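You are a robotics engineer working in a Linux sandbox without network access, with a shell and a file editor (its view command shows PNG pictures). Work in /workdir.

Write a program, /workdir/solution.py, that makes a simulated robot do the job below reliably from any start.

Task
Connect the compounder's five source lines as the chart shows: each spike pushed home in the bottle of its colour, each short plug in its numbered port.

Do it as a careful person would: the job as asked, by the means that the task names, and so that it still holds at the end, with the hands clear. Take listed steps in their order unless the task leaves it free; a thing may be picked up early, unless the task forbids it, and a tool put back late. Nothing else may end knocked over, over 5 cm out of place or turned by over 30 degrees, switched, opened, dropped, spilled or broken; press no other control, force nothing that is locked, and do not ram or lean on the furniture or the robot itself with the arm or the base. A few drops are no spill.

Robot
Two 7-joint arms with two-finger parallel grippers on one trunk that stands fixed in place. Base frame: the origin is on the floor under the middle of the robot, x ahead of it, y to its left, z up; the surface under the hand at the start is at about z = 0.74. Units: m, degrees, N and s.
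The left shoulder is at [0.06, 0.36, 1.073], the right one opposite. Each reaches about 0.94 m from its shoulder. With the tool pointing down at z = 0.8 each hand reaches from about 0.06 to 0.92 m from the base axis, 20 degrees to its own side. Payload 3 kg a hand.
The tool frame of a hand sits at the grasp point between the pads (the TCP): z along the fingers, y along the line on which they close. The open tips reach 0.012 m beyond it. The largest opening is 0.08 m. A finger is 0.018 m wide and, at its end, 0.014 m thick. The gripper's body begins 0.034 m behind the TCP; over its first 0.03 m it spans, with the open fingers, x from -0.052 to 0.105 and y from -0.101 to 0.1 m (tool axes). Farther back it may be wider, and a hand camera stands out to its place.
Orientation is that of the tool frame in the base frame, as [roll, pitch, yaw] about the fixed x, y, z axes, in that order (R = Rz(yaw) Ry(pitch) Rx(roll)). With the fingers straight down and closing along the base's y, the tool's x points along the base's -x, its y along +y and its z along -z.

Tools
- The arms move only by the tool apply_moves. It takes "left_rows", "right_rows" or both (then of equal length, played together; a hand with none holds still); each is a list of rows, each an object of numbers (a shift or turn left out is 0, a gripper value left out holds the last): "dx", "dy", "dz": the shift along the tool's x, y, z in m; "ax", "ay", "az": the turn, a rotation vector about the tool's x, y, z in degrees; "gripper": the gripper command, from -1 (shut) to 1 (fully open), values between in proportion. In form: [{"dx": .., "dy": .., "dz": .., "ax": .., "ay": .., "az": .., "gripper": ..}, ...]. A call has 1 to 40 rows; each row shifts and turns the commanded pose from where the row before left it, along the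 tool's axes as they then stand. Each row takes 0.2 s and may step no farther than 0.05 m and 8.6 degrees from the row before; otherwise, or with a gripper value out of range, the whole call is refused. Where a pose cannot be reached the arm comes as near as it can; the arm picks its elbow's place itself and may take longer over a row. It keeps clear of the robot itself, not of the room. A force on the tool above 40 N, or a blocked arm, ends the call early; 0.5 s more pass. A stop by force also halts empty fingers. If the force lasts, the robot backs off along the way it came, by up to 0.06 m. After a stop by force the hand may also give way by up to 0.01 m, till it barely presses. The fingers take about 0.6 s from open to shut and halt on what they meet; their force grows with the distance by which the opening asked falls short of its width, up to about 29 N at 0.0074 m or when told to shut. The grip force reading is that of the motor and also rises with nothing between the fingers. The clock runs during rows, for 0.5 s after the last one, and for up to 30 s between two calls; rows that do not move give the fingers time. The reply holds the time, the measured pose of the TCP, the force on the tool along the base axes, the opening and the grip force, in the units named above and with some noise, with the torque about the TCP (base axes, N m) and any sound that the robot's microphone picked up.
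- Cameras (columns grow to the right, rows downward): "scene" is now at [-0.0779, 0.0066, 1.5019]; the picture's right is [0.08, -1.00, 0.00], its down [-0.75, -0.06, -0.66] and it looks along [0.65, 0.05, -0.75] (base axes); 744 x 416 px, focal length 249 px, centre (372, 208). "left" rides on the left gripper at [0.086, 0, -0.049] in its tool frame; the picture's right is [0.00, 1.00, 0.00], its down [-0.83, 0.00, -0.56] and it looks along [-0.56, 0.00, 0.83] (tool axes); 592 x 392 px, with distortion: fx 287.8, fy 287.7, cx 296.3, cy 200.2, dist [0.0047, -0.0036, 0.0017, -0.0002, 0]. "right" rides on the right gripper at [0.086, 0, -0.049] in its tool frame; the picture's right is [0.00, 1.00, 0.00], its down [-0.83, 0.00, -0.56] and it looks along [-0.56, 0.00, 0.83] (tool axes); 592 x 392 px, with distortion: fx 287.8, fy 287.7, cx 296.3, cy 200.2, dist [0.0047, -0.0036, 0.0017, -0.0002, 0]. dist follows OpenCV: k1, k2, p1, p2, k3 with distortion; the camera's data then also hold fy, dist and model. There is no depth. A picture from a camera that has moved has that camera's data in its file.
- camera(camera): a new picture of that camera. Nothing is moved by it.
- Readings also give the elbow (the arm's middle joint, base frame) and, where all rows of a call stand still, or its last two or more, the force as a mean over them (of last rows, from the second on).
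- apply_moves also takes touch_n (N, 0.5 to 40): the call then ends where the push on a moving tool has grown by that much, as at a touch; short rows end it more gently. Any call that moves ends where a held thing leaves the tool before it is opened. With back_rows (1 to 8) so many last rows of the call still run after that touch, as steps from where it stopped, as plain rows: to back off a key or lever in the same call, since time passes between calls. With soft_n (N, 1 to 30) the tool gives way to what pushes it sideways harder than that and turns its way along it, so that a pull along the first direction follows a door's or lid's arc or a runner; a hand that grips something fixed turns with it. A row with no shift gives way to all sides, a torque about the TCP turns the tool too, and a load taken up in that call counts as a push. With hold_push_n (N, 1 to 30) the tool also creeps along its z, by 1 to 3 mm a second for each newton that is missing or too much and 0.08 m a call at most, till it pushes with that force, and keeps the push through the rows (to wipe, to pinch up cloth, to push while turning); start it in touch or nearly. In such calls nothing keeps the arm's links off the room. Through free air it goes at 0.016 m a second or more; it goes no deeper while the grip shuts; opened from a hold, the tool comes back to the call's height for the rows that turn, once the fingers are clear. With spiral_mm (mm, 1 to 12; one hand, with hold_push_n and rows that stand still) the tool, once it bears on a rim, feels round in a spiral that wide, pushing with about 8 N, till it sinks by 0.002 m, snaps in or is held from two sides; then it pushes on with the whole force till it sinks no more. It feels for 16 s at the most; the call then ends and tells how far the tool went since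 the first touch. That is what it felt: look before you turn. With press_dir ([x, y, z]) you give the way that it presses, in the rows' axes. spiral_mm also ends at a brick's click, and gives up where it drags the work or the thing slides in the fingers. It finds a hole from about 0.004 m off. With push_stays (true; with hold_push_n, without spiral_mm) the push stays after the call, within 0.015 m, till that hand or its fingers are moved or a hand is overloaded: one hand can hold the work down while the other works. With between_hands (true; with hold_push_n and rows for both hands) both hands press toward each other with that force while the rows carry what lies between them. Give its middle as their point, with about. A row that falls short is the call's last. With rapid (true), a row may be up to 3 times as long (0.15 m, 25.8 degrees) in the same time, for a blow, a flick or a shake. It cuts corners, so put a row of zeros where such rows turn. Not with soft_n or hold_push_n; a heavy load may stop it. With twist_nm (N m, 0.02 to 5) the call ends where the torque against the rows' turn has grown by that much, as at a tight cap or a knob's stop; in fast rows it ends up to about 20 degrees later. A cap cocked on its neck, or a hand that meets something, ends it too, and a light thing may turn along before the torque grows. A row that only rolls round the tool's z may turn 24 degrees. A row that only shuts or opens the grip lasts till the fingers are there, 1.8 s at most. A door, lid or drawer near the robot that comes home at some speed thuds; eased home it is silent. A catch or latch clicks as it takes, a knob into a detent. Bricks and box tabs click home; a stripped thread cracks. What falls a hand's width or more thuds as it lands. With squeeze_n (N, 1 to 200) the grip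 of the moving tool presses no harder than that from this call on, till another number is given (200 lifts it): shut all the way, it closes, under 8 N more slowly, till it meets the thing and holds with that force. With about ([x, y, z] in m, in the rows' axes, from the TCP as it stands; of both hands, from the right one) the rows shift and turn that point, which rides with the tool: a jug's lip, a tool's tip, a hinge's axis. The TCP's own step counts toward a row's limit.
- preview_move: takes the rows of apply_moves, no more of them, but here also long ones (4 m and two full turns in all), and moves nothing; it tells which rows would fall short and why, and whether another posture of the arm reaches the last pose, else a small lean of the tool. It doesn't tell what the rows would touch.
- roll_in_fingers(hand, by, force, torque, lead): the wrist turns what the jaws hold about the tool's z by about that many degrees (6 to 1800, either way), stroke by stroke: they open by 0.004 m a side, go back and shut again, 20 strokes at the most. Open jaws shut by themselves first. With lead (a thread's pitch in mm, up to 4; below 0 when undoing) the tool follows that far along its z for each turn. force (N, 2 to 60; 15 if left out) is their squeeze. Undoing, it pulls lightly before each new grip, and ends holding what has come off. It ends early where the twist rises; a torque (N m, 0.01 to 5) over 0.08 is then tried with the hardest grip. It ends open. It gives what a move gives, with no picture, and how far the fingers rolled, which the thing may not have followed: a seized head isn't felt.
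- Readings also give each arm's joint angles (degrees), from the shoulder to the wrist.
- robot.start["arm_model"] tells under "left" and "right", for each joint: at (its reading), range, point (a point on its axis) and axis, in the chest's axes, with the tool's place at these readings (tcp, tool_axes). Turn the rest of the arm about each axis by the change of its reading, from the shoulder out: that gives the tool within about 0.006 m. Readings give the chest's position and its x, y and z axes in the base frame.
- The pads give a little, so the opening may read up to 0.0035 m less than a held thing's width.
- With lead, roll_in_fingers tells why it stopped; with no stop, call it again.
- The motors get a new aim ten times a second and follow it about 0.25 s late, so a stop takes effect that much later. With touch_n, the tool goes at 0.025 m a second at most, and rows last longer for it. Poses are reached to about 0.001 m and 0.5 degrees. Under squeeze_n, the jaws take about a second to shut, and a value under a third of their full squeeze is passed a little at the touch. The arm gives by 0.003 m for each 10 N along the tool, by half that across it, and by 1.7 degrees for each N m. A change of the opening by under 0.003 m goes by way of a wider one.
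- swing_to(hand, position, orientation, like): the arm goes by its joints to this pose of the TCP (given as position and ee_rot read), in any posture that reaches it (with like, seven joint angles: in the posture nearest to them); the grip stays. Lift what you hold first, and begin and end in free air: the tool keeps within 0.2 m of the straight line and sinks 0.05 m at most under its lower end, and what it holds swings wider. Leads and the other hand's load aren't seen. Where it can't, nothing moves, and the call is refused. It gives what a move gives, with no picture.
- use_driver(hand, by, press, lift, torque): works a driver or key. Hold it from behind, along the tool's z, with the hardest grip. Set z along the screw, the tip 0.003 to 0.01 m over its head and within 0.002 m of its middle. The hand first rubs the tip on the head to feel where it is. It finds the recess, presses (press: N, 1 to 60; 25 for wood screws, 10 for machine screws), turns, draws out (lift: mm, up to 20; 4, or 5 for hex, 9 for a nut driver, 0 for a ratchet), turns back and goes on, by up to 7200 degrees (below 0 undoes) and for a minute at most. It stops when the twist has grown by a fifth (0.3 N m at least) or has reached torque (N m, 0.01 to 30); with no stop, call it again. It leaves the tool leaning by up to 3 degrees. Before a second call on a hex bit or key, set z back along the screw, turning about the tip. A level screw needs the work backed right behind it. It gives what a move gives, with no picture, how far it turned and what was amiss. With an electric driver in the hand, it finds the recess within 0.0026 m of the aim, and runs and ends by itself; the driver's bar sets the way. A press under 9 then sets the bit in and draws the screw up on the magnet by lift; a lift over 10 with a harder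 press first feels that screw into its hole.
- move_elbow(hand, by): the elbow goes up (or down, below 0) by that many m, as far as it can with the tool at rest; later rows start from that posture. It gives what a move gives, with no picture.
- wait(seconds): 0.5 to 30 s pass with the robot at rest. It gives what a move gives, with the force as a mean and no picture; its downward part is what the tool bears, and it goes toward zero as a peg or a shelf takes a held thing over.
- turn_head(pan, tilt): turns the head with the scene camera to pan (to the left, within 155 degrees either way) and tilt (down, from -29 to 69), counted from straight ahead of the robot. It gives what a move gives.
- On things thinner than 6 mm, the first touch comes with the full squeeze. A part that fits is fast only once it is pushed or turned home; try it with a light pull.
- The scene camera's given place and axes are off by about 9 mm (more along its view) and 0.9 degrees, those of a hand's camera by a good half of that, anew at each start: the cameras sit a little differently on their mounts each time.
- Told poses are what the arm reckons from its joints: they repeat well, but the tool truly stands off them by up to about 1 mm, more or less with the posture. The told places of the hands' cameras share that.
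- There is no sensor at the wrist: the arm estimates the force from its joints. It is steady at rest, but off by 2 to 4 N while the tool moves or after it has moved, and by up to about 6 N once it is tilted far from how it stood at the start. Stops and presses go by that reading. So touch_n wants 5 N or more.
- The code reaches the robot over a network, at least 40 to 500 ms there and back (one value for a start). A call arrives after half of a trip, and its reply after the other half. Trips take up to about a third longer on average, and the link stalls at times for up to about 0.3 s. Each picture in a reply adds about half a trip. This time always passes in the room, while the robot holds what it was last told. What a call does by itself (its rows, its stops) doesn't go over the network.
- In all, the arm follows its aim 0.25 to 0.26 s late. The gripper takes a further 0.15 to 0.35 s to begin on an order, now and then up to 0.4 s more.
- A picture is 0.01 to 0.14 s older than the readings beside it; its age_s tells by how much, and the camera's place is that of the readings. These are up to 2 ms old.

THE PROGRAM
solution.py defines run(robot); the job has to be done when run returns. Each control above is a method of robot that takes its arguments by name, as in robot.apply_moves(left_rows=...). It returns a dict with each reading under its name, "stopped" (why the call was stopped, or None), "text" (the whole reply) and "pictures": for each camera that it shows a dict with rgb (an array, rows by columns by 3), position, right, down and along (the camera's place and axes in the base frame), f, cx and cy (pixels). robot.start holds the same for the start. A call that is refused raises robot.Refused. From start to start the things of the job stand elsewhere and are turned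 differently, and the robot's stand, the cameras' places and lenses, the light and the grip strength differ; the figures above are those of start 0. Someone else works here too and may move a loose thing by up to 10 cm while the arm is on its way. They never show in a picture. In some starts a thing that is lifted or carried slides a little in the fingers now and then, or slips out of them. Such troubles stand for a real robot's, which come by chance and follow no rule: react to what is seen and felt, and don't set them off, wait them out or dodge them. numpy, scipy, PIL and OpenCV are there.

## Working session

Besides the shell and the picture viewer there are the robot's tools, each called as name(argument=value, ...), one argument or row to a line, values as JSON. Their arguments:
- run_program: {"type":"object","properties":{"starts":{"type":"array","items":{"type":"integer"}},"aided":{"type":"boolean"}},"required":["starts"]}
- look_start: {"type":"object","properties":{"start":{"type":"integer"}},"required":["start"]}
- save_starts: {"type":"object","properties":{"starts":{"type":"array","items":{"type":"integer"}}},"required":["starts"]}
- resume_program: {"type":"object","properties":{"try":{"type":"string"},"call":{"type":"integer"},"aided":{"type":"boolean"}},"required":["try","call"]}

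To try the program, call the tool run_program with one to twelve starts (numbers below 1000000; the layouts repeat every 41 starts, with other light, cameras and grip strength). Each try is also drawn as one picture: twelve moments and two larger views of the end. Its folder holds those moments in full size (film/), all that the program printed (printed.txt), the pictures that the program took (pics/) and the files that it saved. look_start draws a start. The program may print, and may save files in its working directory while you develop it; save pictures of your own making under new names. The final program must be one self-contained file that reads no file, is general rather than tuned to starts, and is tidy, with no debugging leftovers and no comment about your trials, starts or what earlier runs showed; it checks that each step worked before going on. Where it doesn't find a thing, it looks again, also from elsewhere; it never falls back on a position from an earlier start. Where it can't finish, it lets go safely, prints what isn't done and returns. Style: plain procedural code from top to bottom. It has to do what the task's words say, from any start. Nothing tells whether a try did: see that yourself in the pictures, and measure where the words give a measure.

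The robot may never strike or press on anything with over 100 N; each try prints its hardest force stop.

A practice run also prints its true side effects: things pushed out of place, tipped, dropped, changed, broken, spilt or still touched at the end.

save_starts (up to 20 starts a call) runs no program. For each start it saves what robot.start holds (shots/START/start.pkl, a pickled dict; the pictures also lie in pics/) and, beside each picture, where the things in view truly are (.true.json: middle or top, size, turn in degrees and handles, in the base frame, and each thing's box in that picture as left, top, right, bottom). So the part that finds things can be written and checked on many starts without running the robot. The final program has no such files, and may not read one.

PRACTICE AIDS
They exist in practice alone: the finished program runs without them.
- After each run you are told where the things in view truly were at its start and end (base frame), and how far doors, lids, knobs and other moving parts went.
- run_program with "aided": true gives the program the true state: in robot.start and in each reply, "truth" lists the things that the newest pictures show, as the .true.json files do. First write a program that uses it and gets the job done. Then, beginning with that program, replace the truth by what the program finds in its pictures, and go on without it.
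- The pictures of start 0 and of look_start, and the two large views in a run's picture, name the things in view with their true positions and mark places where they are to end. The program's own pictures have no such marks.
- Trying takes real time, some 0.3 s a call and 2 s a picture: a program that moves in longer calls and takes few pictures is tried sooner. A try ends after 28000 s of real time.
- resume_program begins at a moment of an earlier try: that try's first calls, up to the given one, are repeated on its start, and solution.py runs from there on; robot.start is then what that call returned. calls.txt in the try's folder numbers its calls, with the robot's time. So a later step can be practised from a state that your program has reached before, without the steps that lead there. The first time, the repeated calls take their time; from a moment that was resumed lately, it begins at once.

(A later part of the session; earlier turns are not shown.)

```bash
cd /workdir; ls; wc -l src/*.py; ls runs | tail -12; for d in runs/066_*; do echo "== $d"; tail -n 25 $d/log.txt | cut -c1-200; done
```

```text
__pycache__
dev
pics
runs
shots
solution.py
src
start0
v
  154 src/a_base.py
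  234 src/b_arm.py
  337 src/c_unit.py
  230 src/d_map.py
  372 src/e_plan.py
  362 src/f_work.py
  149 src/z_main.py
 1838 total
065_start125
065_start127
065_start129
065_start130
065_start131
065_start153
066_start118
066_start131
066_start159
066_start172
066_start200
066_start213
== runs/066_start118
[144]    shot 21 left
[144]    grasp left [0.369 0.014] 15 0.022 
[153]    closed 0.004 0.7535
[153]    cable_route -> (array([0.3583, 0.0298, 1.0988]), array([ 0.4032, -0.2251,  0.77  ]), np.float64(10.0))
[170]    shot 22 left
[170] work_on yellow plug
[170] shift_line yellow plug
[174]    shot 23 left
[174]    grasp left [ 0.3853 -0.2477] 15 0.022 
[182]    ! row 1 (left hand): the force on the tool passed its limit at 40 N (the readings are from a [] [ 0.3851 -0.2481  0.7524] [1.0, 1.1, 0.3]
[184]    closed 0.0033 0.7532
[184]    cable_route -> (array([ 0.3817, -0.2498,  1.159 ]), array([0.3263, 0.0643, 0.77  ]), np.float64(280.0))
[205]    shot 24 left
[207]    shot 25 left
[207] work_on yellow plug
[207] shift_line yellow plug
[215]    elbow left [-13.  -4. -31. 118.  -2.  65. -14.] 1
[221]    elbow right [-10. -28.  45. 158.  27.  46.  85.] 2
[225]    shot 26 right
[225]    grasp right [ 0.3774 -0.1698] -72 0.034 
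[234]    closed 0.004 0.7533
[234]    cable_route -> (array([ 0.3583, -0.1498,  1.25  ]), array([0.4295, 0.2539, 0.77  ]), np.float64(440.0))
[258]    shot 27 right
[261]    shot 28 right
[261] PLUG GRASPABLE
== runs/066_start131
[52]    shot 13 right
[57]    shot 14 right
[61]    shot 15 right
[61] colour green crease True 131
[68]    shot 16 right
[68]    grasp right [ 0.5258 -0.087 ] 30 0.054 
[78]    closed 0.007 0.7534
[89]    shot 17 right
[89] work_on green plug
[89] shift_line green plug
[92]    elbow right [  4. -10.  32. 146.   8.  42.  14.] 2
[96]    shot 18 right
[96]    grasp right [ 0.4258 -0.1049] 15 0.022 
[105]    closed 0.0049 0.7533
[105]    cable_route -> (array([ 0.4017, -0.1498,  1.0878]), array([0.3587, 0.0942, 0.77  ]), np.float64(370.0))
[121]    shot 19 right
[121] work_on green plug
[121] shift_line green plug
[126]    shot 20 right
[126]    grasp right [ 0.4676 -0.0794] -64 0.034 
[135]    closed 0.0038 0.7533
[135]    cable_route -> (array([ 0.375 , -0.0313,  1.25  ]), array([ 0.58  , -0.3864,  0.77  ]), np.float64(300.0))
[155]    shot 21 right
[158]    shot 22 right
[158] PLUG GRASPABLE
== runs/066_start159
[138]    shot 26 left
[142]    shot 27 left
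[142]   FAIL in free_line Setback the yellow line cannot be taken where it lies [0.5634 0.3367 0.8659] [  3.8  12.9  -1.1 136.7   0.3  30.5  17.2] 0.0464
[142]   SETBACK in work_on ('yellow', 'plug')
[142] tidy_up
[146] survey_table
[148]    shot 28 left
[152]    shot 29 left
[161]    shot 30 right
[164]    shot 31 right
[164] work_on yellow plug
[164] free_line yellow
[174]    shot 32 left
[179]    shot 33 left
[186]    shot 34 left
[186]    grasp left [0.645  0.2846] 90 0.052 
[194]    ! row 1 (left hand): the force on the tool passed its limit at 40 N (the readings are from a [] [0.6453 0.2847 0.7518] [-1.3, 0.1, 1.2]
[195]    closed 0.0025 0.7528
[195]    freeing_goal -> (array([0.638, 0.346, 0.743]), array([0.3617, 0.0697, 0.784 ]), np.float64(64.59982546698618))
[218]    shot 35 left
[220]    shot 36 left
[220] check_seats
[224]    shot 37 left
[224]    housing 0.98 [-0.8  0.8] 0.0
[224] PLUG GRASPABLE
== runs/066_start172
[172]    elbow left [ 24.  -7. -67. 117.  -7.  66. -10.] 1
[179]    shot 23 right
[179]    grasp right [ 0.3312 -0.1211] 45 0.022 
[188]    closed 0.0032 0.7537
[188]    cable_route -> (array([ 0.355 , -0.0713,  1.1045]), array([ 0.4872, -0.3004,  0.77  ]), np.float64(30.0))
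[205]    shot 24 right
[205] work_on green plug
[205] shift_line green plug
[210]    elbow right [-42. -20.  43. 153.  20.  44.  90.] 2
[214]    shot 25 right
[214]    grasp right [ 0.4594 -0.3573] 255 0.027 
[222]    closed 0.0049 0.7538
[222]    cable_route -> (array([ 0.465 , -0.3487,  1.1512]), array([ 0.3094, -0.0792,  0.77  ]), np.float64(480.0))
[248]    shot 26 right
[251]    shot 27 right
[251] work_on green plug
[251] shift_line green plug
[256]    elbow right [ 77. -29. -51. 156. -31.  48. -68.] 2
[260]    shot 28 right
[260]    grasp right [ 0.388 -0.176] 120 0.022 
[268]    closed 0.0021 0.7539
[268]    cable_route -> (array([ 0.3106, -0.1966,  1.2086]), array([ 0.6569, -0.3226,  0.77  ]), np.float64(160.0))
[291]    shot 29 right
[293]    shot 30 right
[293] graspable at end None
== runs/066_start200
[97]    shot 20 left
[105]    shot 21 left
[105]   FAIL in free_line Setback the yellow line cannot be taken where it lies [0.5669 0.3366 0.8653] [-18.9  14.4  20.7 135.9 -10.2  31.1  24.8] 0.0465
[105]   SETBACK in work_on ('yellow', 'plug')
[105] tidy_up
[108] survey_table
[110]    shot 22 left
[114]    shot 23 left
[123]    shot 24 right
[127]    shot 25 right
[127] work_on yellow plug
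[127] free_line yellow
[127] survey_round yellow
[135]    shot 26 left
[137]    shot 27 left
[144]    shot 28 left
[144]    grasp left [0.6895 0.2492] 95 0.039 
[154]    closed 0.0026 0.7532
[154]    freeing_goal -> (array([0.638, 0.348, 0.743]), array([0.3625, 0.1168, 0.784 ]), np.float64(-289.9994764030852))
[176]    shot 29 left
[179]    shot 30 left
[179] check_seats
[182]    shot 31 left
[182]    housing 0.99 [ 0.  -0.8] 0.0
[182] PLUG GRASPABLE
== runs/066_start213
[15]    shot 3 left
[17]    shot 4 left
[20]    shot 5 left
[22]    shot 6 left
[26]    shot 7 left
[29]    shot 8 left
[34]    elbow left [ 27.  -9. -69. 118.  -9.  66.  -8.] 1
[43]    shot 9 right
[46]    shot 10 right
[48]    shot 11 right
[50]    shot 12 right
[53]    shot 13 right
[57]    shot 14 right
[61]    shot 15 right
[61] colour green crease False 213
[61] work_on green plug
[61] shift_line green plug
[69]    elbow right [  -8.   31.   36.   99.  -21.   57. -100.] 2
[75]    shot 16 right
[75]    grasp right [ 0.69  -0.107] 135 0.034 
[85]    closed 0.0028 0.7534
[85]    cable_route -> (array([0.4183, 0.0698, 1.2424]), array([ 0.4881, -0.3264,  0.77  ]), np.float64(100.0))
[110]    shot 17 right
[113]    shot 18 right
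[113] PLUG GRASPABLE
```

```bash
cd /workdir; cp -r src dev/src_v11; cat src/*.py > solution.py; python -m pyflakes solution.py; awk 'length>120' solution.py | wc -l; grep -n -i -E "debug|trial|start [0-9]|open\(|imwrite|truth|pickle|run [0-9]" solution.py; cat src/a_base.py src/b_arm.py
```

```text
0
"""Connect the compounder's five source lines as its chart shows.

The program finds the compounder, reads the chart and the bottle caps, and
calibrates both hand cameras on the ports. It seats all plugs first, laying
each spike end out on the free table, and then seats the spikes.
"""
import warnings
from contextlib import suppress

import cv2
import numpy as np
from scipy import ndimage
from scipy.optimize import least_squares
from scipy.sparse.csgraph import dijkstra, minimum_spanning_tree
from scipy.spatial import cKDTree
from scipy.spatial.distance import cdist
from scipy.spatial.transform import Rotation

HANDS = ("left", "right")
OTHER = {"left": "right", "right": "left"}
SIDE = {"left": 1, "right": -1}
UP = np.array([0.0, 0.0, 1.0])
TABLE = 0.74
FINGERTIP = 0.012           # how far the tips reach beyond the TCP
BACK = 0.78                 # from this x on stand the leaning charts
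ASIDE = 0.72                # no line is laid farther to either side
BOX_DROP = 0.042            # how far the box on a hand's body is from the TCP, away from the camera

# Heights of the TCP.
GRASP_Z = TABLE + FINGERTIP + 0.002
LOOK_Z = TABLE + 0.125      # for the last look before a grasp
HOVER_Z = TABLE + 0.22      # clears the bottles
TRAVEL_Z = TABLE + 0.32     # clears everything on the table
CARRY_Z = TABLE + 0.48      # a line that is held by its plug hangs free
PORT_VIEW = 0.06            # how far above a port's height the hand stops to look at it

# Joint angles, about, of an arm in front of the compounder with its fingers level and down.
LEVEL_POSTURE = np.array([60.0, 60.0, -40.0, 95.0, -125.0, 43.0, 0.0])
DOWN_POSTURE = np.array([20.0, 0.0, 10.0, 120.0, 0.0, 50.0, 30.0])

# The compounder, measured from the middle of its front face.
PITCH = 0.057
PORT_Z = TABLE + 0.031
HOUSING_Z = TABLE + 0.062
CAP_Z = TABLE + 0.126
BOTTLE_DEPTH = 0.124
HOUSING_DEPTH = 0.09
UNIT_DEPTH = 0.16
UNIT_HALF_WIDTH = 0.15
SLOTS = np.arange(2, -3, -1) * PITCH        # ports and bottles, from left to right
PRINT_CELL = 0.00075        # of the view of the housing's top

# The lines. A connector's place is the middle of its coloured body.
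LINE = 0.5
BODY = 0.027
CHAMFER = 0.0015            # of the body's edges
BROW = {"plug": 0.0055, "spike": 0.005}     # how far the edge of the body's front face is from its axis
CAP_TO_BODY = 0.0227        # from a cap's lower rim up to the coloured body of a spike that is home
FLANK = 0.0225              # how long the shaded side of a spike's body looks
AXIS_Z = {"plug": TABLE + 0.0065, "spike": TABLE + 0.0075}
WIDTH = {"plug": 0.015, "spike": 0.017}
TIP = {"plug": 0.0215, "spike": 0.0395}     # how far the pin's tip is ahead of the place
HOME = {"plug": 0.0124, "spike": 0.019}     # how far the place is from the face or the cap when home
GRIP_BACK = {"plug": 0.003, "spike": 0.0}   # how far behind the place the fingers hold it
HELD_WIDTH = {"plug": (0.0095, 0.0165), "spike": (0.0115, 0.0185), "cable": (0.001, 0.009), "line": (0.001, 0.05)}
AIM_SCATTER = {"plug": 0.0017, "spike": 0.0032}     # of where a close picture shows the holes to be
PUSH = {"plug": 18.0, "spike": 22.0}
HUES = {"red": 30.0, "yellow": 75.0, "green": 162.0, "blue": 247.0, "purple": 310.0}

# The map of the table: rows run along x, columns along y.
CELL = 0.002
MAP_ORIGIN = np.array([0.1, -0.9])
MAP_SHAPE = (500, 900)

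state = {}


class Setback(Exception):
    """A step did not work out; the caller tidies up and tries again."""


# ---------------------------------------------------------------- geometry

def toward(yaw):
    """Level unit vector(s) for heading(s) in degrees."""
    angle = np.radians(yaw)
    return np.stack([np.cos(angle), np.sin(angle), np.zeros_like(angle)], -1)


def bearing(vector):
    return np.degrees(np.arctan2(vector[..., 1], vector[..., 0]))


def at_height(point, z):
    return np.asarray(point) * [1.0, 1.0, 0.0] + np.asarray(z)[..., None] * UP


def level_distance(first, second):
    return np.linalg.norm((first - second)[..., :2], axis=-1)


def angle_between(first, second):
    return np.abs((first - second + 180.0) % 360.0 - 180.0)


def tool(yaw, tilt=0.0):
    """Tool axes with the fingers down, leaning by tilt toward yaw, and the camera trailing."""
    angles = np.stack(np.broadcast_arrays(yaw, 180.0 - np.asarray(tilt)), -1)
    return Rotation.from_euler("ZY", angles, degrees=True).as_matrix()


def level_tool(yaw):
    """Tool axes with the fingers level toward yaw and the camera on top."""
    return tool(yaw + 180.0, -90.0)


def in_base(frame, ahead, left, z):
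    """Point(s) so far ahead and to the left of a frame on the table, which is (x, y, yaw)."""
    x, y, yaw = frame
    cos, sin = np.cos(np.radians(yaw)), np.sin(np.radians(yaw))
    return np.stack(np.broadcast_arrays(x + ahead * cos - left * sin, y + ahead * sin + left * cos, z), -1)


def in_frame(frame, points):
    """How far points lie ahead and to the left of a frame on the table."""
    x, y, yaw = frame
    cos, sin = np.cos(np.radians(yaw)), np.sin(np.radians(yaw))
    dx, dy = points[..., 0] - x, points[..., 1] - y
    return dx * cos + dy * sin, dy * cos - dx * sin


def frames(points, yaws):
    """A column of frames, to be used with a row of offsets or points."""
    return points[:, :1], points[:, 1:2], yaws[:, None]


def on_unit(depth, side, z):
    """Point(s) so far behind the compounder's face and to the left of its middle."""
    return in_base(state["unit"], depth, side, z)


def gap_to_unit(points):
    depth, side = in_frame(state["unit"], points)
    return np.hypot(np.maximum(np.abs(depth - UNIT_DEPTH / 2) - UNIT_DEPTH / 2, 0.0),
                    np.maximum(np.abs(side) - UNIT_HALF_WIDTH, 0.0))


def port_of(colour, before=0.0):
    return on_unit(-before, SLOTS[state["chart"].index(colour)], PORT_Z)


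def cap_of(colour):
    return on_unit(BOTTLE_DEPTH, SLOTS[state["bottles"].index(colour)], CAP_Z)


# ---------------------------------------------------------------- arm model

def forward(hand, angles):
    """TCP, tool axes, joint points and joint axes for each row of joint angles."""
    model = state["model"][hand]
    turn = np.tile(state["chest_axes"], (len(angles), 1, 1))
    shift = np.tile(state["chest"], (len(angles), 1))
    points, axes = [], []
    for i in range(7):
        axis, point = np.array(model["axis"][i]), np.array(model["point"][i])
        points.append(turn @ point + shift)
        axes.append(turn @ axis)
        joint = Rotation.from_rotvec(np.outer(angles[:, i] - model["at"][i], axis), degrees=True).as_matrix()
        shift = shift + np.einsum("nij,nj->ni", turn, point - joint @ point)
        turn = turn @ joint
    return (turn @ np.array(model["tcp"]) + shift, turn @ np.array(model["tool_axes"]).T,
            np.stack(points, 1), np.stack(axes, 1))


def inverse(hand, position, orientation, seeds):
    """Joint angles near each seed, and their room to the joint limits (below 0: no solution)."""
    low, high = np.array(state["model"][hand]["range"]).T
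    angles = np.clip(np.atleast_2d(seeds).astype(float), low, high)
    for _ in range(25):
        tcp, axes, points, joint_axes = forward(hand, angles)
        twist = Rotation.from_matrix(orientation @ axes.transpose(0, 2, 1)).as_rotvec()
        error = np.hstack([position - tcp, 0.3 * twist])
        jacobian = np.concatenate([np.cross(joint_axes, tcp[:, None] - points), 0.3 * joint_axes], 2)
        damped = jacobian.transpose(0, 2, 1) @ jacobian + 1e-4 * np.eye(6)
        change = (jacobian @ np.linalg.solve(damped, error[..., None]))[..., 0]
        change *= np.minimum(1.0, 0.4 / (np.abs(change).max(1, keepdims=True) + 1e-9))
        angles = np.clip(angles + np.degrees(change), low, high)
    solved = (np.linalg.norm(error, axis=1) < 5e-4) & (points[:, 3, 2] > TABLE + 0.28)
    return angles, np.where(solved, np.minimum(angles - low, high - angles).min(1), -1.0)


def shoulder(hand):
    return state["chest"] + [0.06, 0.36 * SIDE[hand], 0.0]


def shoulder_bearing(hand, position):
    return bearing(position - shoulder(hand))


def wrist_turn(hand, position, yaw):
    """Reading of the last joint, about, for a hand that points down with this heading."""
    turn = SIDE[hand] * (yaw - shoulder_bearing(hand, position))
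    return (turn + 225.0) % 360.0 - 225.0


def downward_posture(hand, positions, yaws, tilt=0.0):
    """Elbow-up joint angles for downward poses, and their room to the joint limits."""
    positions = np.atleast_2d(positions)
    yaws = np.broadcast_to(yaws, len(positions))
    seeds = np.tile([0.0, 20.0, 0.0, 100.0, 0.0, 55.0, 0.0], (len(positions), 1))
    seeds[:, 0] = -SIDE[hand] * shoulder_bearing(hand, positions)
    seeds[:, 6] = wrist_turn(hand, positions, yaws)
    return inverse(hand, positions, tool(yaws, tilt), seeds)


def within_reach(hand, positions, yaws, spare=0.0, spare_turn=0.0):
    """Whether a hand that points down reaches poses with ease, clear of the other arm, and with so much to spare."""
    stretch = np.hypot(level_distance(positions, shoulder(hand)) - 0.088, positions[..., 2] + 0.207 - shoulder(hand)[2])
    return ((np.abs(stretch - 0.494) < 0.222 - spare)
            & (level_distance(positions, shoulder(OTHER[hand])) > 0.26 + spare)
            & (np.abs(wrist_turn(hand, positions, yaws) + 45.0) < 154.0 - spare_turn))


# ---------------------------------------------------------------- moving

def listen(reply):
    state["sounds"] += [line for line in reply.get("text", "").splitlines() if line.startswith("heard")]


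def keep(reply):
    """Note a reply's readings and sounds."""
    state["reading"] = reply
    listen(reply)
    return reply


def heard(word, since):
    return any(word in line for line in state["sounds"][since:])


def pose(hand):
    reading = state["reading"]
    return (np.array(reading[hand + "_position"]),
            Rotation.from_euler("xyz", reading[hand + "_ee_rot"], degrees=True).as_matrix())


def heading(hand):
    """The way in which a connector points that a downward hand holds."""
    return bearing(pose(hand)[1][:, 1]) - 90.0


def opening(hand):
    return state["reading"][hand + "_opening"]


def joints(hand):
    return np.array(state["reading"][hand + "_joint angles"])


def send(hand, rows, **options):
    return keep(state["robot"].apply_moves(**{hand + "_rows": rows}, **options))


def gripper_value(width):
    return float(np.clip(width / 0.04 - 1.0, -1.0, 1.0))


def grip(hand, width):
    """Open or close the fingers. True if nothing stopped the hand."""
    return not send(hand, [{"gripper": gripper_value(width)}])["stopped"]


def follow(hand, positions, orientations, width=None, **options):
    """Go through these poses, a row each. True if nothing stopped the hand."""
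    position, orientation = pose(hand)
    rows = []
    for next_position, next_orientation in zip(positions, orientations):
        shift = orientation.T @ (next_position - position)
        turn = Rotation.from_matrix(orientation.T @ next_orientation).as_rotvec(degrees=True)
        rows.append(dict(zip(("dx", "dy", "dz", "ax", "ay", "az"), map(float, (*shift, *turn)))))
        position, orientation = next_position, next_orientation
    if width is not None:
        rows[0]["gripper"] = gripper_value(width)
    return not any(send(hand, rows[i:i + 40], **options)["stopped"] for i in range(0, len(rows), 40))


def slide(hand, goal, orientation=None, step=0.02, width=None, **options):
    """Go straight to a pose by the shortest turn. True if nothing stopped the hand."""
    position, now = pose(hand)
    turn = np.zeros(3) if orientation is None else Rotation.from_matrix(now.T @ orientation).as_rotvec()
    count = int(max(np.linalg.norm(goal - position) / step, np.degrees(np.linalg.norm(turn)) / 7.0)) + 1
    shares = np.arange(1, count + 1)[:, None] / count
    return follow(hand, position + shares * (goal - position),
                  now @ Rotation.from_rotvec(shares * turn).as_matrix(), width, **options)


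def check_arrival(hand, unstopped, goal, tolerance=0.012):
    if not unstopped:
        raise Setback(f"the {hand} hand was stopped on its way")
    if np.linalg.norm(pose(hand)[0] - goal) > tolerance:
        raise Setback(f"the {hand} hand fell short of its goal")


def move(hand, goal, orientation=None, step=0.02, width=None):
    check_arrival(hand, slide(hand, goal, orientation, step, width), goal)


def travel(hand, points, yaws, tilt=0.0, step=0.045, ramp=1, width=None):
    """Take a downward hand through points with these headings, turning the way that the wrist has room for.

    The speed builds up and dies down over ramp rows, which keeps a hanging line from swinging.
    """
    position, now = pose(hand)
    yaw_now = heading(hand)
    tilt_now = np.degrees(np.arctan2(now[:, 2] @ toward(yaw_now), -now[2, 2]))
    roll = Rotation.from_matrix(tool(yaw_now, tilt_now).T @ now).as_rotvec()
    path = np.vstack([position, points])
    expected = (SIDE[hand] * np.diff(np.r_[joints(hand)[6], wrist_turn(hand, path[1:], yaws)])
                + np.diff(shoulder_bearing(hand, path)))
    swings = expected + (np.diff(np.r_[yaw_now, yaws]) - expected + 180.0) % 360.0 - 180.0
    lean = np.hypot(tilt - tilt_now, np.degrees(np.linalg.norm(roll))) / len(swings)
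    rows = np.maximum(np.linalg.norm(np.diff(path, axis=0), axis=1) / step, np.hypot(swings, lean) / 7.0) + 1e-6
    count = int(rows.sum()) + 1
    shares = np.cumsum(np.convolve(np.ones(count), np.ones(ramp))) / (count * ramp)
    marks = np.r_[0.0, np.cumsum(rows)] / rows.sum()
    x, y, z, swing, share = (np.interp(shares, marks, values) for values in
                             (*path.T, np.r_[0.0, np.cumsum(swings)], np.linspace(0.0, 1.0, len(path))))
    orientations = (tool(yaw_now + swing, tilt_now + share * (tilt - tilt_now))
                    @ Rotation.from_rotvec(np.outer(1.0 - share, roll)).as_matrix())
    check_arrival(hand, follow(hand, np.stack([x, y, z], 1), orientations, width), path[-1])


def fly(hand, goal, yaw, **options):
    travel(hand, goal[None], np.array([yaw]), **options)


def rise(hand, z, step=0.04):
    """Go straight up to a height, as far as the arm reaches."""
    position = pose(hand)[0]
    if position[2] < z - 0.005:
        slide(hand, at_height(position, z), step=step)


def change_posture(hand, goal, orientation, angles, stages=1):
    """Swing the arm to a pose in the given posture; more stages keep the TCP nearer the straight line."""
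    start, start_angles = pose(hand)[0], joints(hand)
    for share in np.arange(1, stages + 1) / stages:
        position = start + share * (goal - start)
        like = start_angles + share * (angles - start_angles)
        axes = orientation if share == 1 else forward(hand, like[None])[1][0]
        like = inverse(hand, position, axes, like)[0][0]
        with warnings.catch_warnings():
            warnings.simplefilter("ignore")         # a level hand is a gimbal lock of these angles
            euler = Rotation.from_matrix(axes).as_euler("xyz", degrees=True)
        reply = keep(state["robot"].swing_to(hand=hand, position=position.tolist(),
                                             orientation=euler.tolist(), like=like.tolist()))
        check_arrival(hand, not reply["stopped"], position)


def elbow_drift(hand):
    """How far the upper arm has rolled; it wanders as the rows go by."""
    return abs(joints(hand)[2])


def lift_elbow(hand, stages=2):
    """Bring the elbow back above a hand that points down, if it has wandered and the robot's body leaves room."""
    if elbow_drift(hand) > 30.0:
        position, yaw = pose(hand)[0], heading(hand)
        with suppress(state["robot"].Refused):
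            change_posture(hand, position, tool(yaw), downward_posture(hand, position, yaw)[0][0], stages)


def park(hand):
    """Put a hand out of the way at its own side."""
    place = np.array([0.44, 0.74 * SIDE[hand], TRAVEL_Z + 0.04])
    if np.linalg.norm(pose(hand)[0] - place) > 0.02:
        rise(hand, TRAVEL_Z)
        fly(hand, place, 30.0 * SIDE[hand])
    lift_elbow(hand, stages=1)


def use(hand):
    """Go on with this hand: park the other, and take the compounder to be where this one measured it."""
    park(OTHER[hand])
    if elbow_drift(hand) > 60.0:
        park(hand)
    state["hand"] = hand
    state["unit"] = state["units"].get(hand, state["unit"])
python3.13: No module named pyflakes
```

```bash
cd /workdir; cat src/f_work.py src/z_main.py
```

```text
# ---------------------------------------------------------------- picking up and putting down

def pick_up(colour, part, plan):
    """Close a hand on a connector or the cable. Gives the hand, or None if a close look shows no way to."""
    grasp = plan()
    for _ in range(4):
        if grasp is None:
            return None
        hand, point, yaw, width = grasp
        use(hand)
        if level_distance(pose(hand)[0], point) > 0.03 or angle_between(heading(hand), yaw) > 20.0:
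            rise(hand, HOVER_Z)
            fly(hand, np.array([min(point[0], BACK - 0.11), point[1], HOVER_Z]), yaw, width=width)
            lift_elbow(hand)
            if point[0] > BACK - 0.11:
                move(hand, at_height(point, HOVER_Z), step=0.03)
        move(hand, at_height(point, LOOK_Z), tool(yaw), step=0.03)
        absorb(hand, take(hand))
        read_map()
        grasp = plan()
        if (grasp and grasp[0] == hand and level_distance(grasp[1], point) < 0.015
                and angle_between(grasp[2], yaw) < 20.0):
            state["failed"].append((part, *grasp[1:3]))
            close_on(colour, part, *grasp)
            state["failed"].pop()
            return hand
    return None


def close_on(colour, part, hand, point, yaw, width):
    """Go down to the table with the fingers round a part and close them."""
    move(hand, at_height(point, GRASP_Z + 0.05), tool(yaw), step=0.03, width=width)
    move(hand, at_height(point, GRASP_Z + 0.022), tool(yaw), step=0.015)
    touched = not slide(hand, at_height(point, GRASP_Z), tool(yaw), step=0.004, touch_n=8.0)
    if part not in WIDTH and not touched:
        touched = not slide(hand, at_height(point, GRASP_Z - 0.005), step=0.001, touch_n=6.0)
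    if pose(hand)[0][2] > GRASP_Z + 0.0012:
        raise Setback(f"a finger came down on something beside the {colour} {part}")
    for _ in range(3):
        if touched:
            slide(hand, pose(hand)[0] + 0.001 * UP)     # pads that touch the table stick on it
        touched = not grip(hand, 0.0)
        if not touched:
            break
    if not HELD_WIDTH[part][0] < opening(hand) < HELD_WIDTH[part][1]:
        raise Setback(f"the fingers did not close on the {colour} {part}")
    state["held"] = part
    state["laid"][colour] = max(state["laid"].values()) + 1


def holding(hand):
    return state["held"] is not None and opening(hand) > (0.009 if state["held"] in WIDTH else 0.0008)


def check_hold(hand, colour):
    if not holding(hand):
        raise Setback(f"the {colour} {state['held']} slipped out of the fingers")


def let_go(hand, width=None):
    grip(hand, width or max(0.03, opening(hand) + 0.014))
    state["held"] = None


def hoist(hand, overhead, yaw):
    """Lift a line till it hangs free, and carry it to a point overhead."""
    position, yaw_now = pose(hand)[0], heading(hand)
    inward = toward(shoulder_bearing(hand, position) + 180.0)
    tops = at_height(position + np.arange(0.0, 0.4, 0.02)[:, None] * inward, overhead[2])
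    top = tops[within_reach(hand, tops, yaw_now).argmax()]
    travel(hand, np.array([position + 0.08 * UP, top]), np.full(2, yaw_now), step=0.03, ramp=3)
    carry(hand, overhead, yaw)


def carry(hand, overhead, yaw):
    """Take a hanging line round the compounder's front to a point overhead."""
    top, yaw_now = pose(hand)[0], heading(hand)
    front = on_unit(-0.12, np.array([-1.0, 1.0]) * UNIT_HALF_WIDTH, 0.0)[:, 0].min()
    if top[0] > front and on_map(state["room"], np.linspace(top, overhead, 20)).min() < 0.1:
        exits = top + np.array([[front - top[0], aside, 0.0] for aside in (0.0, 0.04, -0.04, 0.08, -0.08, 0.12, -0.12)])
        room = on_map(state["room"], np.linspace(top, exits, 12)[1:]).clip(max=0.07).sum(0)
        fly(hand, exits[(room * within_reach(hand, exits, yaw_now)).argmax()], yaw_now, step=0.03, ramp=6)
    fly(hand, overhead, yaw, step=0.03, ramp=6)


def lay_down(hand, colour, overhead, finish, yaw):
    """Lower a line from a point overhead while drawing it along the table, and let go of it."""
    check_hold(hand, colour)
    route = np.array([overhead - 0.075 * UP, finish + 0.024 * UP, finish])
    travel(hand, route, np.full(3, yaw), step=0.02, ramp=3)
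    let_go(hand)


def pull_from_under(hand, outlet):
    """Slowly pull a taut cable up where it comes out from under the compounder, which takes the weight off it."""
    foot, yaw = at_height(outlet, TABLE), heading(hand)
    span, outward = level_distance(pose(hand)[0], foot), toward(bearing(pose(hand)[0] - foot))
    arc = np.array([foot + 0.68 * span * outward + max(0.68 * span, 0.11) * UP,
                    foot + 0.2 * span * outward + max(0.93 * span, 0.13) * UP])
    travel(hand, arc, np.full(2, yaw), step=0.008)
    top = at_height(foot + 0.07 * toward(bearing(foot - on_unit(UNIT_DEPTH, 0.0, 0.0))), CARRY_Z)
    check_arrival(hand, any(slide(hand, top, step=0.003) for _ in range(3)), top)


def free_line(colour):
    """Draw a line gently out of a tight spot; to lift it there at speed might drag along or upset what it touches."""
    def plan():
        return cable_grasp(colour) or cable_grasp(colour, anyhow=True)
    if colour in state["lines"] and not cable_grasp(colour):
        survey_round(colour)
    hand = pick_up(colour, "line", plan)
    if hand is None:
        raise Setback(f"the {colour} line cannot be taken where it lies")
    source = pose(hand)[0]
    contact, goal, yaw = freeing_goal(hand, colour)
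    move(hand, source + 0.015 * UP, step=0.01)
    if slide(hand, goal, tool(yaw), step=0.005, touch_n=15.0):
        forget(colour)
        let_go(hand)
        look_back(hand, (source + goal) / 2, source)
    elif anchor_of(colour) is None and gap_to_unit(contact) < 0.012:
        overhead, finish, yaw = cable_route(hand, colour, "plug", source)
        forget(colour)
        pull_from_under(hand, contact)
        carry(hand, overhead, yaw)
        lay_down(hand, colour, overhead, finish, yaw)
        look_back(hand, (overhead + finish) / 2, source)
    else:
        forget(colour)
        let_go(hand)
        raise Setback(f"the {colour} line is held fast")
    state["freed"].append(colour)
    check_seats()


def shift_line(colour, kind):
    """Pinch a line's cable and lay it out afresh, so that this end can be picked up.

    If that has not helped, a loose line is lifted by an end, so that a fold or a twist falls out of it.
    """
    by_end = anchor_of(colour) is None and (len(state["shifted"][colour, kind]) % 2 or not cable_grasp(colour))
    hand = by_end and pick_up(colour, "spike", lambda: connector_grasp(colour, "spike"))
    hand = hand or by_end and pick_up(colour, "line", lambda: pin_grasp(colour))
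    hand = hand or pick_up(colour, "cable", lambda: cable_grasp(colour))
    if hand is None:
        raise Setback(f"the {colour} cable cannot be pinched where it lies")
    source = pose(hand)[0]
    overhead, finish, yaw = cable_route(hand, colour, kind, source)
    forget(colour)
    if anchor_of(colour) is None:
        hoist(hand, overhead, yaw)
    else:
        lifted = source + 0.08 * UP + 0.03 * toward(bearing(anchor_of(colour) - source))
        travel(hand, np.array([lifted, overhead]), np.array([heading(hand), yaw]), step=0.02, ramp=4)
    lay_down(hand, colour, overhead, finish, yaw)
    look_back(hand, (overhead + finish) / 2, source)


def look_back(hand, place, source):
    """Look at where a line has been laid, and at where it came from."""
    survey(hand, at_height(place, TABLE))
    if level_distance(place, source) > 0.12:
        survey(hand, at_height(source, TABLE))


# ---------------------------------------------------------------- seating

def track_unit(hand, shot):
    """Find the compounder in a picture, or else in further ones, and follow it if it has been moved."""
    state["unit"] = state["units"][hand]
    unit = find_housing(shot)
    for distance in (0.33, 0.42):
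        if unit is None:
            shot = front_view(hand, distance)
            unit = find_housing(shot)
    if unit is None:
        raise Setback("the compounder was not found again")
    if level_distance(in_base(unit, 0.0, SLOTS, 0.0), on_unit(0.0, SLOTS, 0.0)).max() > 0.003:
        state["units"] = {other: known + unit - state["unit"] for other, known in state["units"].items()}
        state["unit"] = unit
        plan_seating()
    return shot


def check_seats():
    """Look at the compounder from the front, and take off the list what has come out of it."""
    hand = state["hand"]
    rise(hand, HOVER_Z)
    shot = track_unit(hand, front_view(hand))
    missing = {end for end in state["seated"] if not shows_seated(shot, *end)}
    for turn in (20.0, -20.0):      # a cable may hide a connector from one side
        if missing:
            shot = front_view(hand, turn=turn)
            missing = {end for end in missing if not shows_seated(shot, *end)}
    state["seated"] -= missing


def push_home(hand, colour, kind, home):
    """Feel for the hole with the held connector and push till it snaps."""
    check_hold(hand, colour)
    since = len(state["sounds"])
    send(hand, [{}] * 3, spiral_mm=4.0, hold_push_n=PUSH[kind], press_dir=[-1.0, 0.0, 0.0])
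    position, orientation = pose(hand)
    entered = (position - home) @ orientation[:, 0] < 0.7 * (TIP[kind] - HOME[kind])
    for force in (25.0, 30.0, 30.0):
        if entered and not heard("snap", since):
            send(hand, [{}] * 6, hold_push_n=force, press_dir=[-1.0, 0.0, 0.0])
    if not heard("snap", since):
        if kind == "plug" or not entered:
            raise Setback(f"the {colour} {kind} did not go in")
        spike_tip_depth(take(hand), colour)
        press_afresh(hand, home, orientation)       # a spike that is half in would lift its bottle if drawn back
    state["seated"].add((colour, kind))
    state["setbacks"][colour] = 0
    let_go(hand)


def press_afresh(hand, home, level):
    """Take a new hold on a spike that stands in its bottle, and push it on."""
    grip(hand, 0.03)
    slide(hand, home + 0.007 * UP, level, step=0.01)
    grip(hand, 0.0)
    slide(hand, home - 0.012 * UP, level, step=0.002, touch_n=35.0)
    grip(hand, 0.03)


def draw_cable_aside(hand, colour, side):
    """Pinch the cable that comes out from under a spike's flange toward a level hand, and draw it to one side."""
    position, level = pose(hand)
    cap, ahead, left = cap_of(colour), toward(state["unit"][2]), toward(state["unit"][2] + 90.0)
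    slide(hand, cap - 0.05 * ahead, tool(bearing(level[:, 2]) + 180.0, -70.0), width=0.06)
    slide(hand, cap - 0.031 * ahead, step=0.004, touch_n=8.0)
    grip(hand, 0.0)
    if HELD_WIDTH["cable"][0] < opening(hand) < HELD_WIDTH["cable"][1]:
        slide(hand, cap - 0.031 * ahead + 0.045 * side * left + 0.004 * UP, step=0.003, touch_n=10.0)
    grip(hand, 0.02)
    slide(hand, pose(hand)[0] + 0.025 * UP)
    slide(hand, position, level)


def settle_spike(hand, colour, home, level, since):
    """True once a spike has snapped in and its flange lies on the cap; a cable may have got in between."""
    for side in (1, -1, 1, -1, 0):
        slide(hand, home - 0.045 * level[:, 2], level, step=0.015)
        flush = flange_gap(take(hand), colour) < (0.0012 if side else 0.002)
        if flush and heard("snap", since):
            return True
        if side and not flush:
            draw_cable_aside(hand, colour, side)
        if side:
            press_afresh(hand, home, level)
    return False


def seat_plug(hand, colour):
    """Lay the line out in front of the compounder, and push the plug that a hand has picked up into its port."""
    source = pose(hand)[0]
    forget(colour)
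    if anchor_of(colour) is None:
        route, yaws = plug_route(hand, colour)
        hoist(hand, route[0], yaws[0])
        check_hold(hand, colour)
        travel(hand, route[1:], yaws[1:], step=0.02, ramp=3)
    else:
        route = port_of(colour, 0.1)[None]
        rise(hand, LOOK_Z)
        fly(hand, port_of(colour, 0.05) + PORT_VIEW * UP, state["unit"][2], step=0.025)
    check_hold(hand, colour)
    shot = take(hand)
    if not shows_face(shot):
        track_unit(hand, front_view(hand))
        fly(hand, port_of(colour, 0.05) + PORT_VIEW * UP, state["unit"][2], step=0.025)
        shot = take(hand)
    line_up(shot, "plug")
    depth = depth_in_hand(shot, colour, "plug")
    clear, near, home = port_of(colour, GRIP_BACK["plug"] + np.array([0.042, TIP["plug"] + 0.0045, HOME["plug"]]))
    move(hand, clear + depth * UP, tool(state["unit"][2]))
    slide(hand, near + depth * UP, tool(state["unit"][2]), step=0.004, touch_n=10.0)
    push_home(hand, colour, "plug", home + depth * UP)
    slide(hand, pose(hand)[0] + 0.05 * UP)
    look_back(hand, route[len(route) // 4], source)


def seat_spike(hand, colour):
    """Turn a hand level, so that the spike it has picked up points down, and push that into its bottle."""
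    source = pose(hand)[0]
    forget(colour)
    inward = toward(bearing(turning_point(colour) - source))
    route = np.array([source + 0.04 * UP + 0.01 * inward, source + 0.11 * UP + 0.07 * inward, turning_point(colour)])
    travel(hand, route, np.array([heading(hand), heading(hand), state["unit"][2]]), tilt=10.0, step=0.03, ramp=2)
    check_hold(hand, colour)
    track_unit(hand, take(hand))
    if state["level"][hand, colour] is None:
        raise Setback(f"the {colour} bottle is out of the {hand} hand's reach")
    yaw, angles, _ = state["level"][hand, colour]
    ahead, level = toward(yaw), level_tool(yaw)
    lift_elbow(hand, stages=3)
    change_posture(hand, turning_point(colour), level, angles, stages=3)
    move(hand, cap_of(colour) - 0.12 * ahead + 0.08 * UP, level)
    check_hold(hand, colour)
    shot = take(hand)
    line_up(shot, "spike")
    cap = cap_of(colour) - spike_tip_depth(shot, colour) * ahead
    move(hand, cap + 0.06 * UP, level)
    slide(hand, cap + (TIP["spike"] + 0.003) * UP, level, step=0.004, touch_n=10.0)
    since, home = len(state["sounds"]), cap + HOME["spike"] * UP
    push_home(hand, colour, "spike", home)
    if not settle_spike(hand, colour, home, level, since):
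        state["stuck"].add((colour, "spike"))
    leave_bottle(hand, colour)
    if first_ends():
        survey(hand, at_height((source + port_of(colour, 0.2)) / 2, TABLE))


def shed_cables(hand, angle):
    """Roll a level hand to both sides round the box under its body, to tip off a cable that lies on that."""
    position, level = pose(hand)
    rolls = np.interp(np.arange(1, 41), [0, 10, 30, 40], [0.0, angle, -angle, 0.0])
    orientations = level @ Rotation.from_rotvec(np.outer(rolls, UP), degrees=True).as_matrix()
    follow(hand, position + BOX_DROP * (orientations[:, :, 0] - level[:, 0]), orientations)


def leave_bottle(hand, colour):
    """Draw a level hand back from the bottles without taking a cable along, and turn its fingers down again."""
    position, orientation = pose(hand)
    yaw, depth = state["unit"][2], in_frame(state["unit"], position)[0]
    place = turning_point(colour) + (0.0 if state["held"] else 0.06) * UP
    if depth > 0.0:
        back = position - (depth - 0.073) * toward(bearing(orientation[:, 2]))
        slide(hand, back, step=0.015)
        for angle in (55.0, 70.0, 80.0):
            slide(hand, at_height(back, HOUSING_Z + 0.15))
            shed_cables(hand, angle)
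            if slide(hand, place, touch_n=5.0):
                break
    slide(hand, place)
    angles = inverse(hand, place, tool(yaw), DOWN_POSTURE)[0][0]
    change_posture(hand, place, tool(yaw), angles, stages=3 if state["held"] else 1)


def tidy_up():
    """After a setback: bring the working hand back to pointing down, empty and above the table."""
    hand = state["hand"]
    colour = max(state["laid"], key=state["laid"].get)      # the line that was picked up last
    position, orientation = pose(hand)
    depth, side = in_frame(state["unit"], position)
    if not holding(hand):
        let_go(hand, max(0.022, opening(hand) + 0.008))
    elif depth > -0.05 and abs(side) < UNIT_HALF_WIDTH:
        slide(hand, position + 0.03 * orientation[:, 0], step=0.01)
    if orientation[2, 2] > -0.8:
        leave_bottle(hand, colour)
    if state["held"]:
        rise(hand, GRASP_Z + 0.08)
        spot = resting_place(hand, colour)
        fly(hand, at_height(spot, GRASP_Z + 0.08), heading(hand), step=0.025)
        move(hand, at_height(spot, GRASP_Z + 0.025))
        slide(hand, at_height(spot, GRASP_Z + 0.003), step=0.004, touch_n=8.0)
        let_go(hand)
    rise(hand, HOVER_Z)


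# ---------------------------------------------------------------- the job

def begin(robot):
    start = robot.start
    state.update(robot=robot, reading=start, sounds=[], model=start["arm_model"], lens={},
                 chest=np.array(start["chest position"]), chest_axes=np.array(start["chest axes"]).T,
                 mount={camera: np.zeros(6) for camera in ("scene",) + HANDS}, units={}, print={}, hand="left",
                 chart=list(HUES), seated=set(), stuck=set(), held=None, failed=[], freed=[],
                 shifted={(colour, kind): [] for colour in HUES for kind in WIDTH},
                 laid=dict.fromkeys(HUES, 0), setbacks=dict.fromkeys(HUES, 0))
    for hand in HANDS:
        position, orientation = pose(hand)
        camera = start["pictures"][hand]
        state["lens"][hand] = (orientation.T @ (camera["position"] - position), orientation.T @ camera["along"])
    new_map()


def get_bearings():
    """Read the chart and the bottles, calibrate both hands and map the table."""
    for hand in HANDS:
        park(hand)
    state["chart"] = find_unit_and_chart()
    for hand in HANDS:
        state["bottles"] = read_bottles(calibrate(hand))
        survey_side(hand)
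    find_table_edge()
    read_map()
    plan_seating()


def look_for(colour):
    """Look over the table, and then farther out, till a line shows."""
    survey_table()
    places = [(0.42, 0.0), (0.36, 0.5), (0.6, 0.55), (0.8, 0.3), (0.36, -0.5), (0.6, -0.55), (0.8, -0.3)]
    for x, y in places:
        if colour not in state["lines"]:
            survey(HANDS[y < 0.0], np.array([x, y, TABLE]))


def open_ends():
    """The connectors that are not seated yet: plugs before spikes."""
    return [(colour, kind) for kind in ("plug", "spike") for colour in state["chart"]
            if (colour, kind) not in state["seated"]]


def first_ends():
    """For each line that is neither connected nor given up, the kind of the end that is to be seated first."""
    return {colour: kind for colour in state["chart"] for kind in ("spike", "plug")
            if (colour, kind) in open_ends() and state["setbacks"][colour] < 9}


def rank(colour):
    """0 for the line of the middle bottle, up to 2 for those of the outermost."""
    return abs(state["bottles"].index(colour) - len(HUES) // 2)


def lowest_rank(colour):
    """The lowest rank of a line and of the loose ones that it has been lying on from the start."""
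    untouched = colour in state["lines"] and not state["laid"][colour]
    under = [other for other in state["lines"] if untouched and anchor_of(other) is None and lies_under(other, colour)]
    return min(map(rank, under + [colour]))


def next_end():
    """The end to work on: a plug if any will do, of a line that lies on top and is easy to pick up.

    Spikes go into the outer bottles first, as a seated spike's cable may fall over the caps farther out.
    So the plugs of those lines come last, which leaves them on top.
    """
    ends = first_ends().items()

    def cost(end):
        colour, kind = end
        order = 15.0 - 1.2 * rank(colour) if kind == "spike" else 1.2 * lowest_rank(colour)
        order += 1.5 * state["setbacks"][colour] - 0.01 * state["laid"][colour]
        if colour not in state["lines"]:
            return order + 2.0 + state["setbacks"][colour]
        covered = any(lies_under(colour, other) > lies_under(other, colour)
                      for other in state["lines"] if (other, kind) in ends)
        awkward = 0.0 if connector_grasp(colour, kind) else 1.0 if cable_grasp(colour) else 5.0
        return order + 4.0 * is_caught(colour) + 3.0 * covered + awkward
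    return min(ends, key=cost)


def line_to_shift(colour):
    """This line; but if that leaves the fingers no room, the one that hems it in most."""
    if colour not in state["lines"] or cable_grasp(colour):
        return colour
    own = state["lines"][colour]["points"]
    closeness = {other: np.mean(gap_to(points_of([other]), own) < 0.03) for other in first_ends()
                 if other != colour and not is_caught(other) and cable_grasp(other)}
    return max(closeness, key=closeness.get) if any(closeness.values()) else colour


def work_on(colour, kind):
    """Seat a connector if it is its turn and it can be picked up as it lies; else see to it that it lies better."""
    if colour not in state["lines"]:
        look_for(colour)
    if is_caught(colour):
        free_line(colour)
    elif lowest_rank(colour) < rank(colour) and cable_grasp(colour):
        shift_line(colour, kind)
    elif hand := pick_up(colour, kind, lambda: connector_grasp(colour, kind)):
        (seat_plug if kind == "plug" else seat_spike)(hand, colour)
    elif cable_grasp(shifted := line_to_shift(colour)) or pin_grasp(colour):
        shift_line(shifted, first_ends()[shifted])
    else:
        free_line(colour)


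def attempt(step, *arguments):
    """Carry out a step. False, with the reason printed, if it didn't work."""
    try:
        step(*arguments)
    except (Setback, state["robot"].Refused) as setback:
        print(f"Setback: {setback}.")
        return False
    return True


def connect_lines():
    for _ in range(60):
        if not first_ends():
            return
        colour, kind = next_end()
        since = len(state["sounds"])
        worked = attempt(work_on, colour, kind)
        if not worked:
            state["setbacks"][colour] += 1
            if not any(attempt(tidy_up) for _ in range(3)):
                return
        if not worked or heard("pop", since) or not first_ends():
            attempt(check_seats)
            if first_ends():
                attempt(survey_table)


def run(robot):
    begin(robot)
    if any(attempt(get_bearings) for _ in range(3)):
        connect_lines()
    if state["held"]:
        let_go(state["hand"])
    for hand in HANDS:
        attempt(park, hand)
    for colour, kind in open_ends() + sorted(state["stuck"]):
        print(f"Not done: the {colour} {kind} is not seated.")
```

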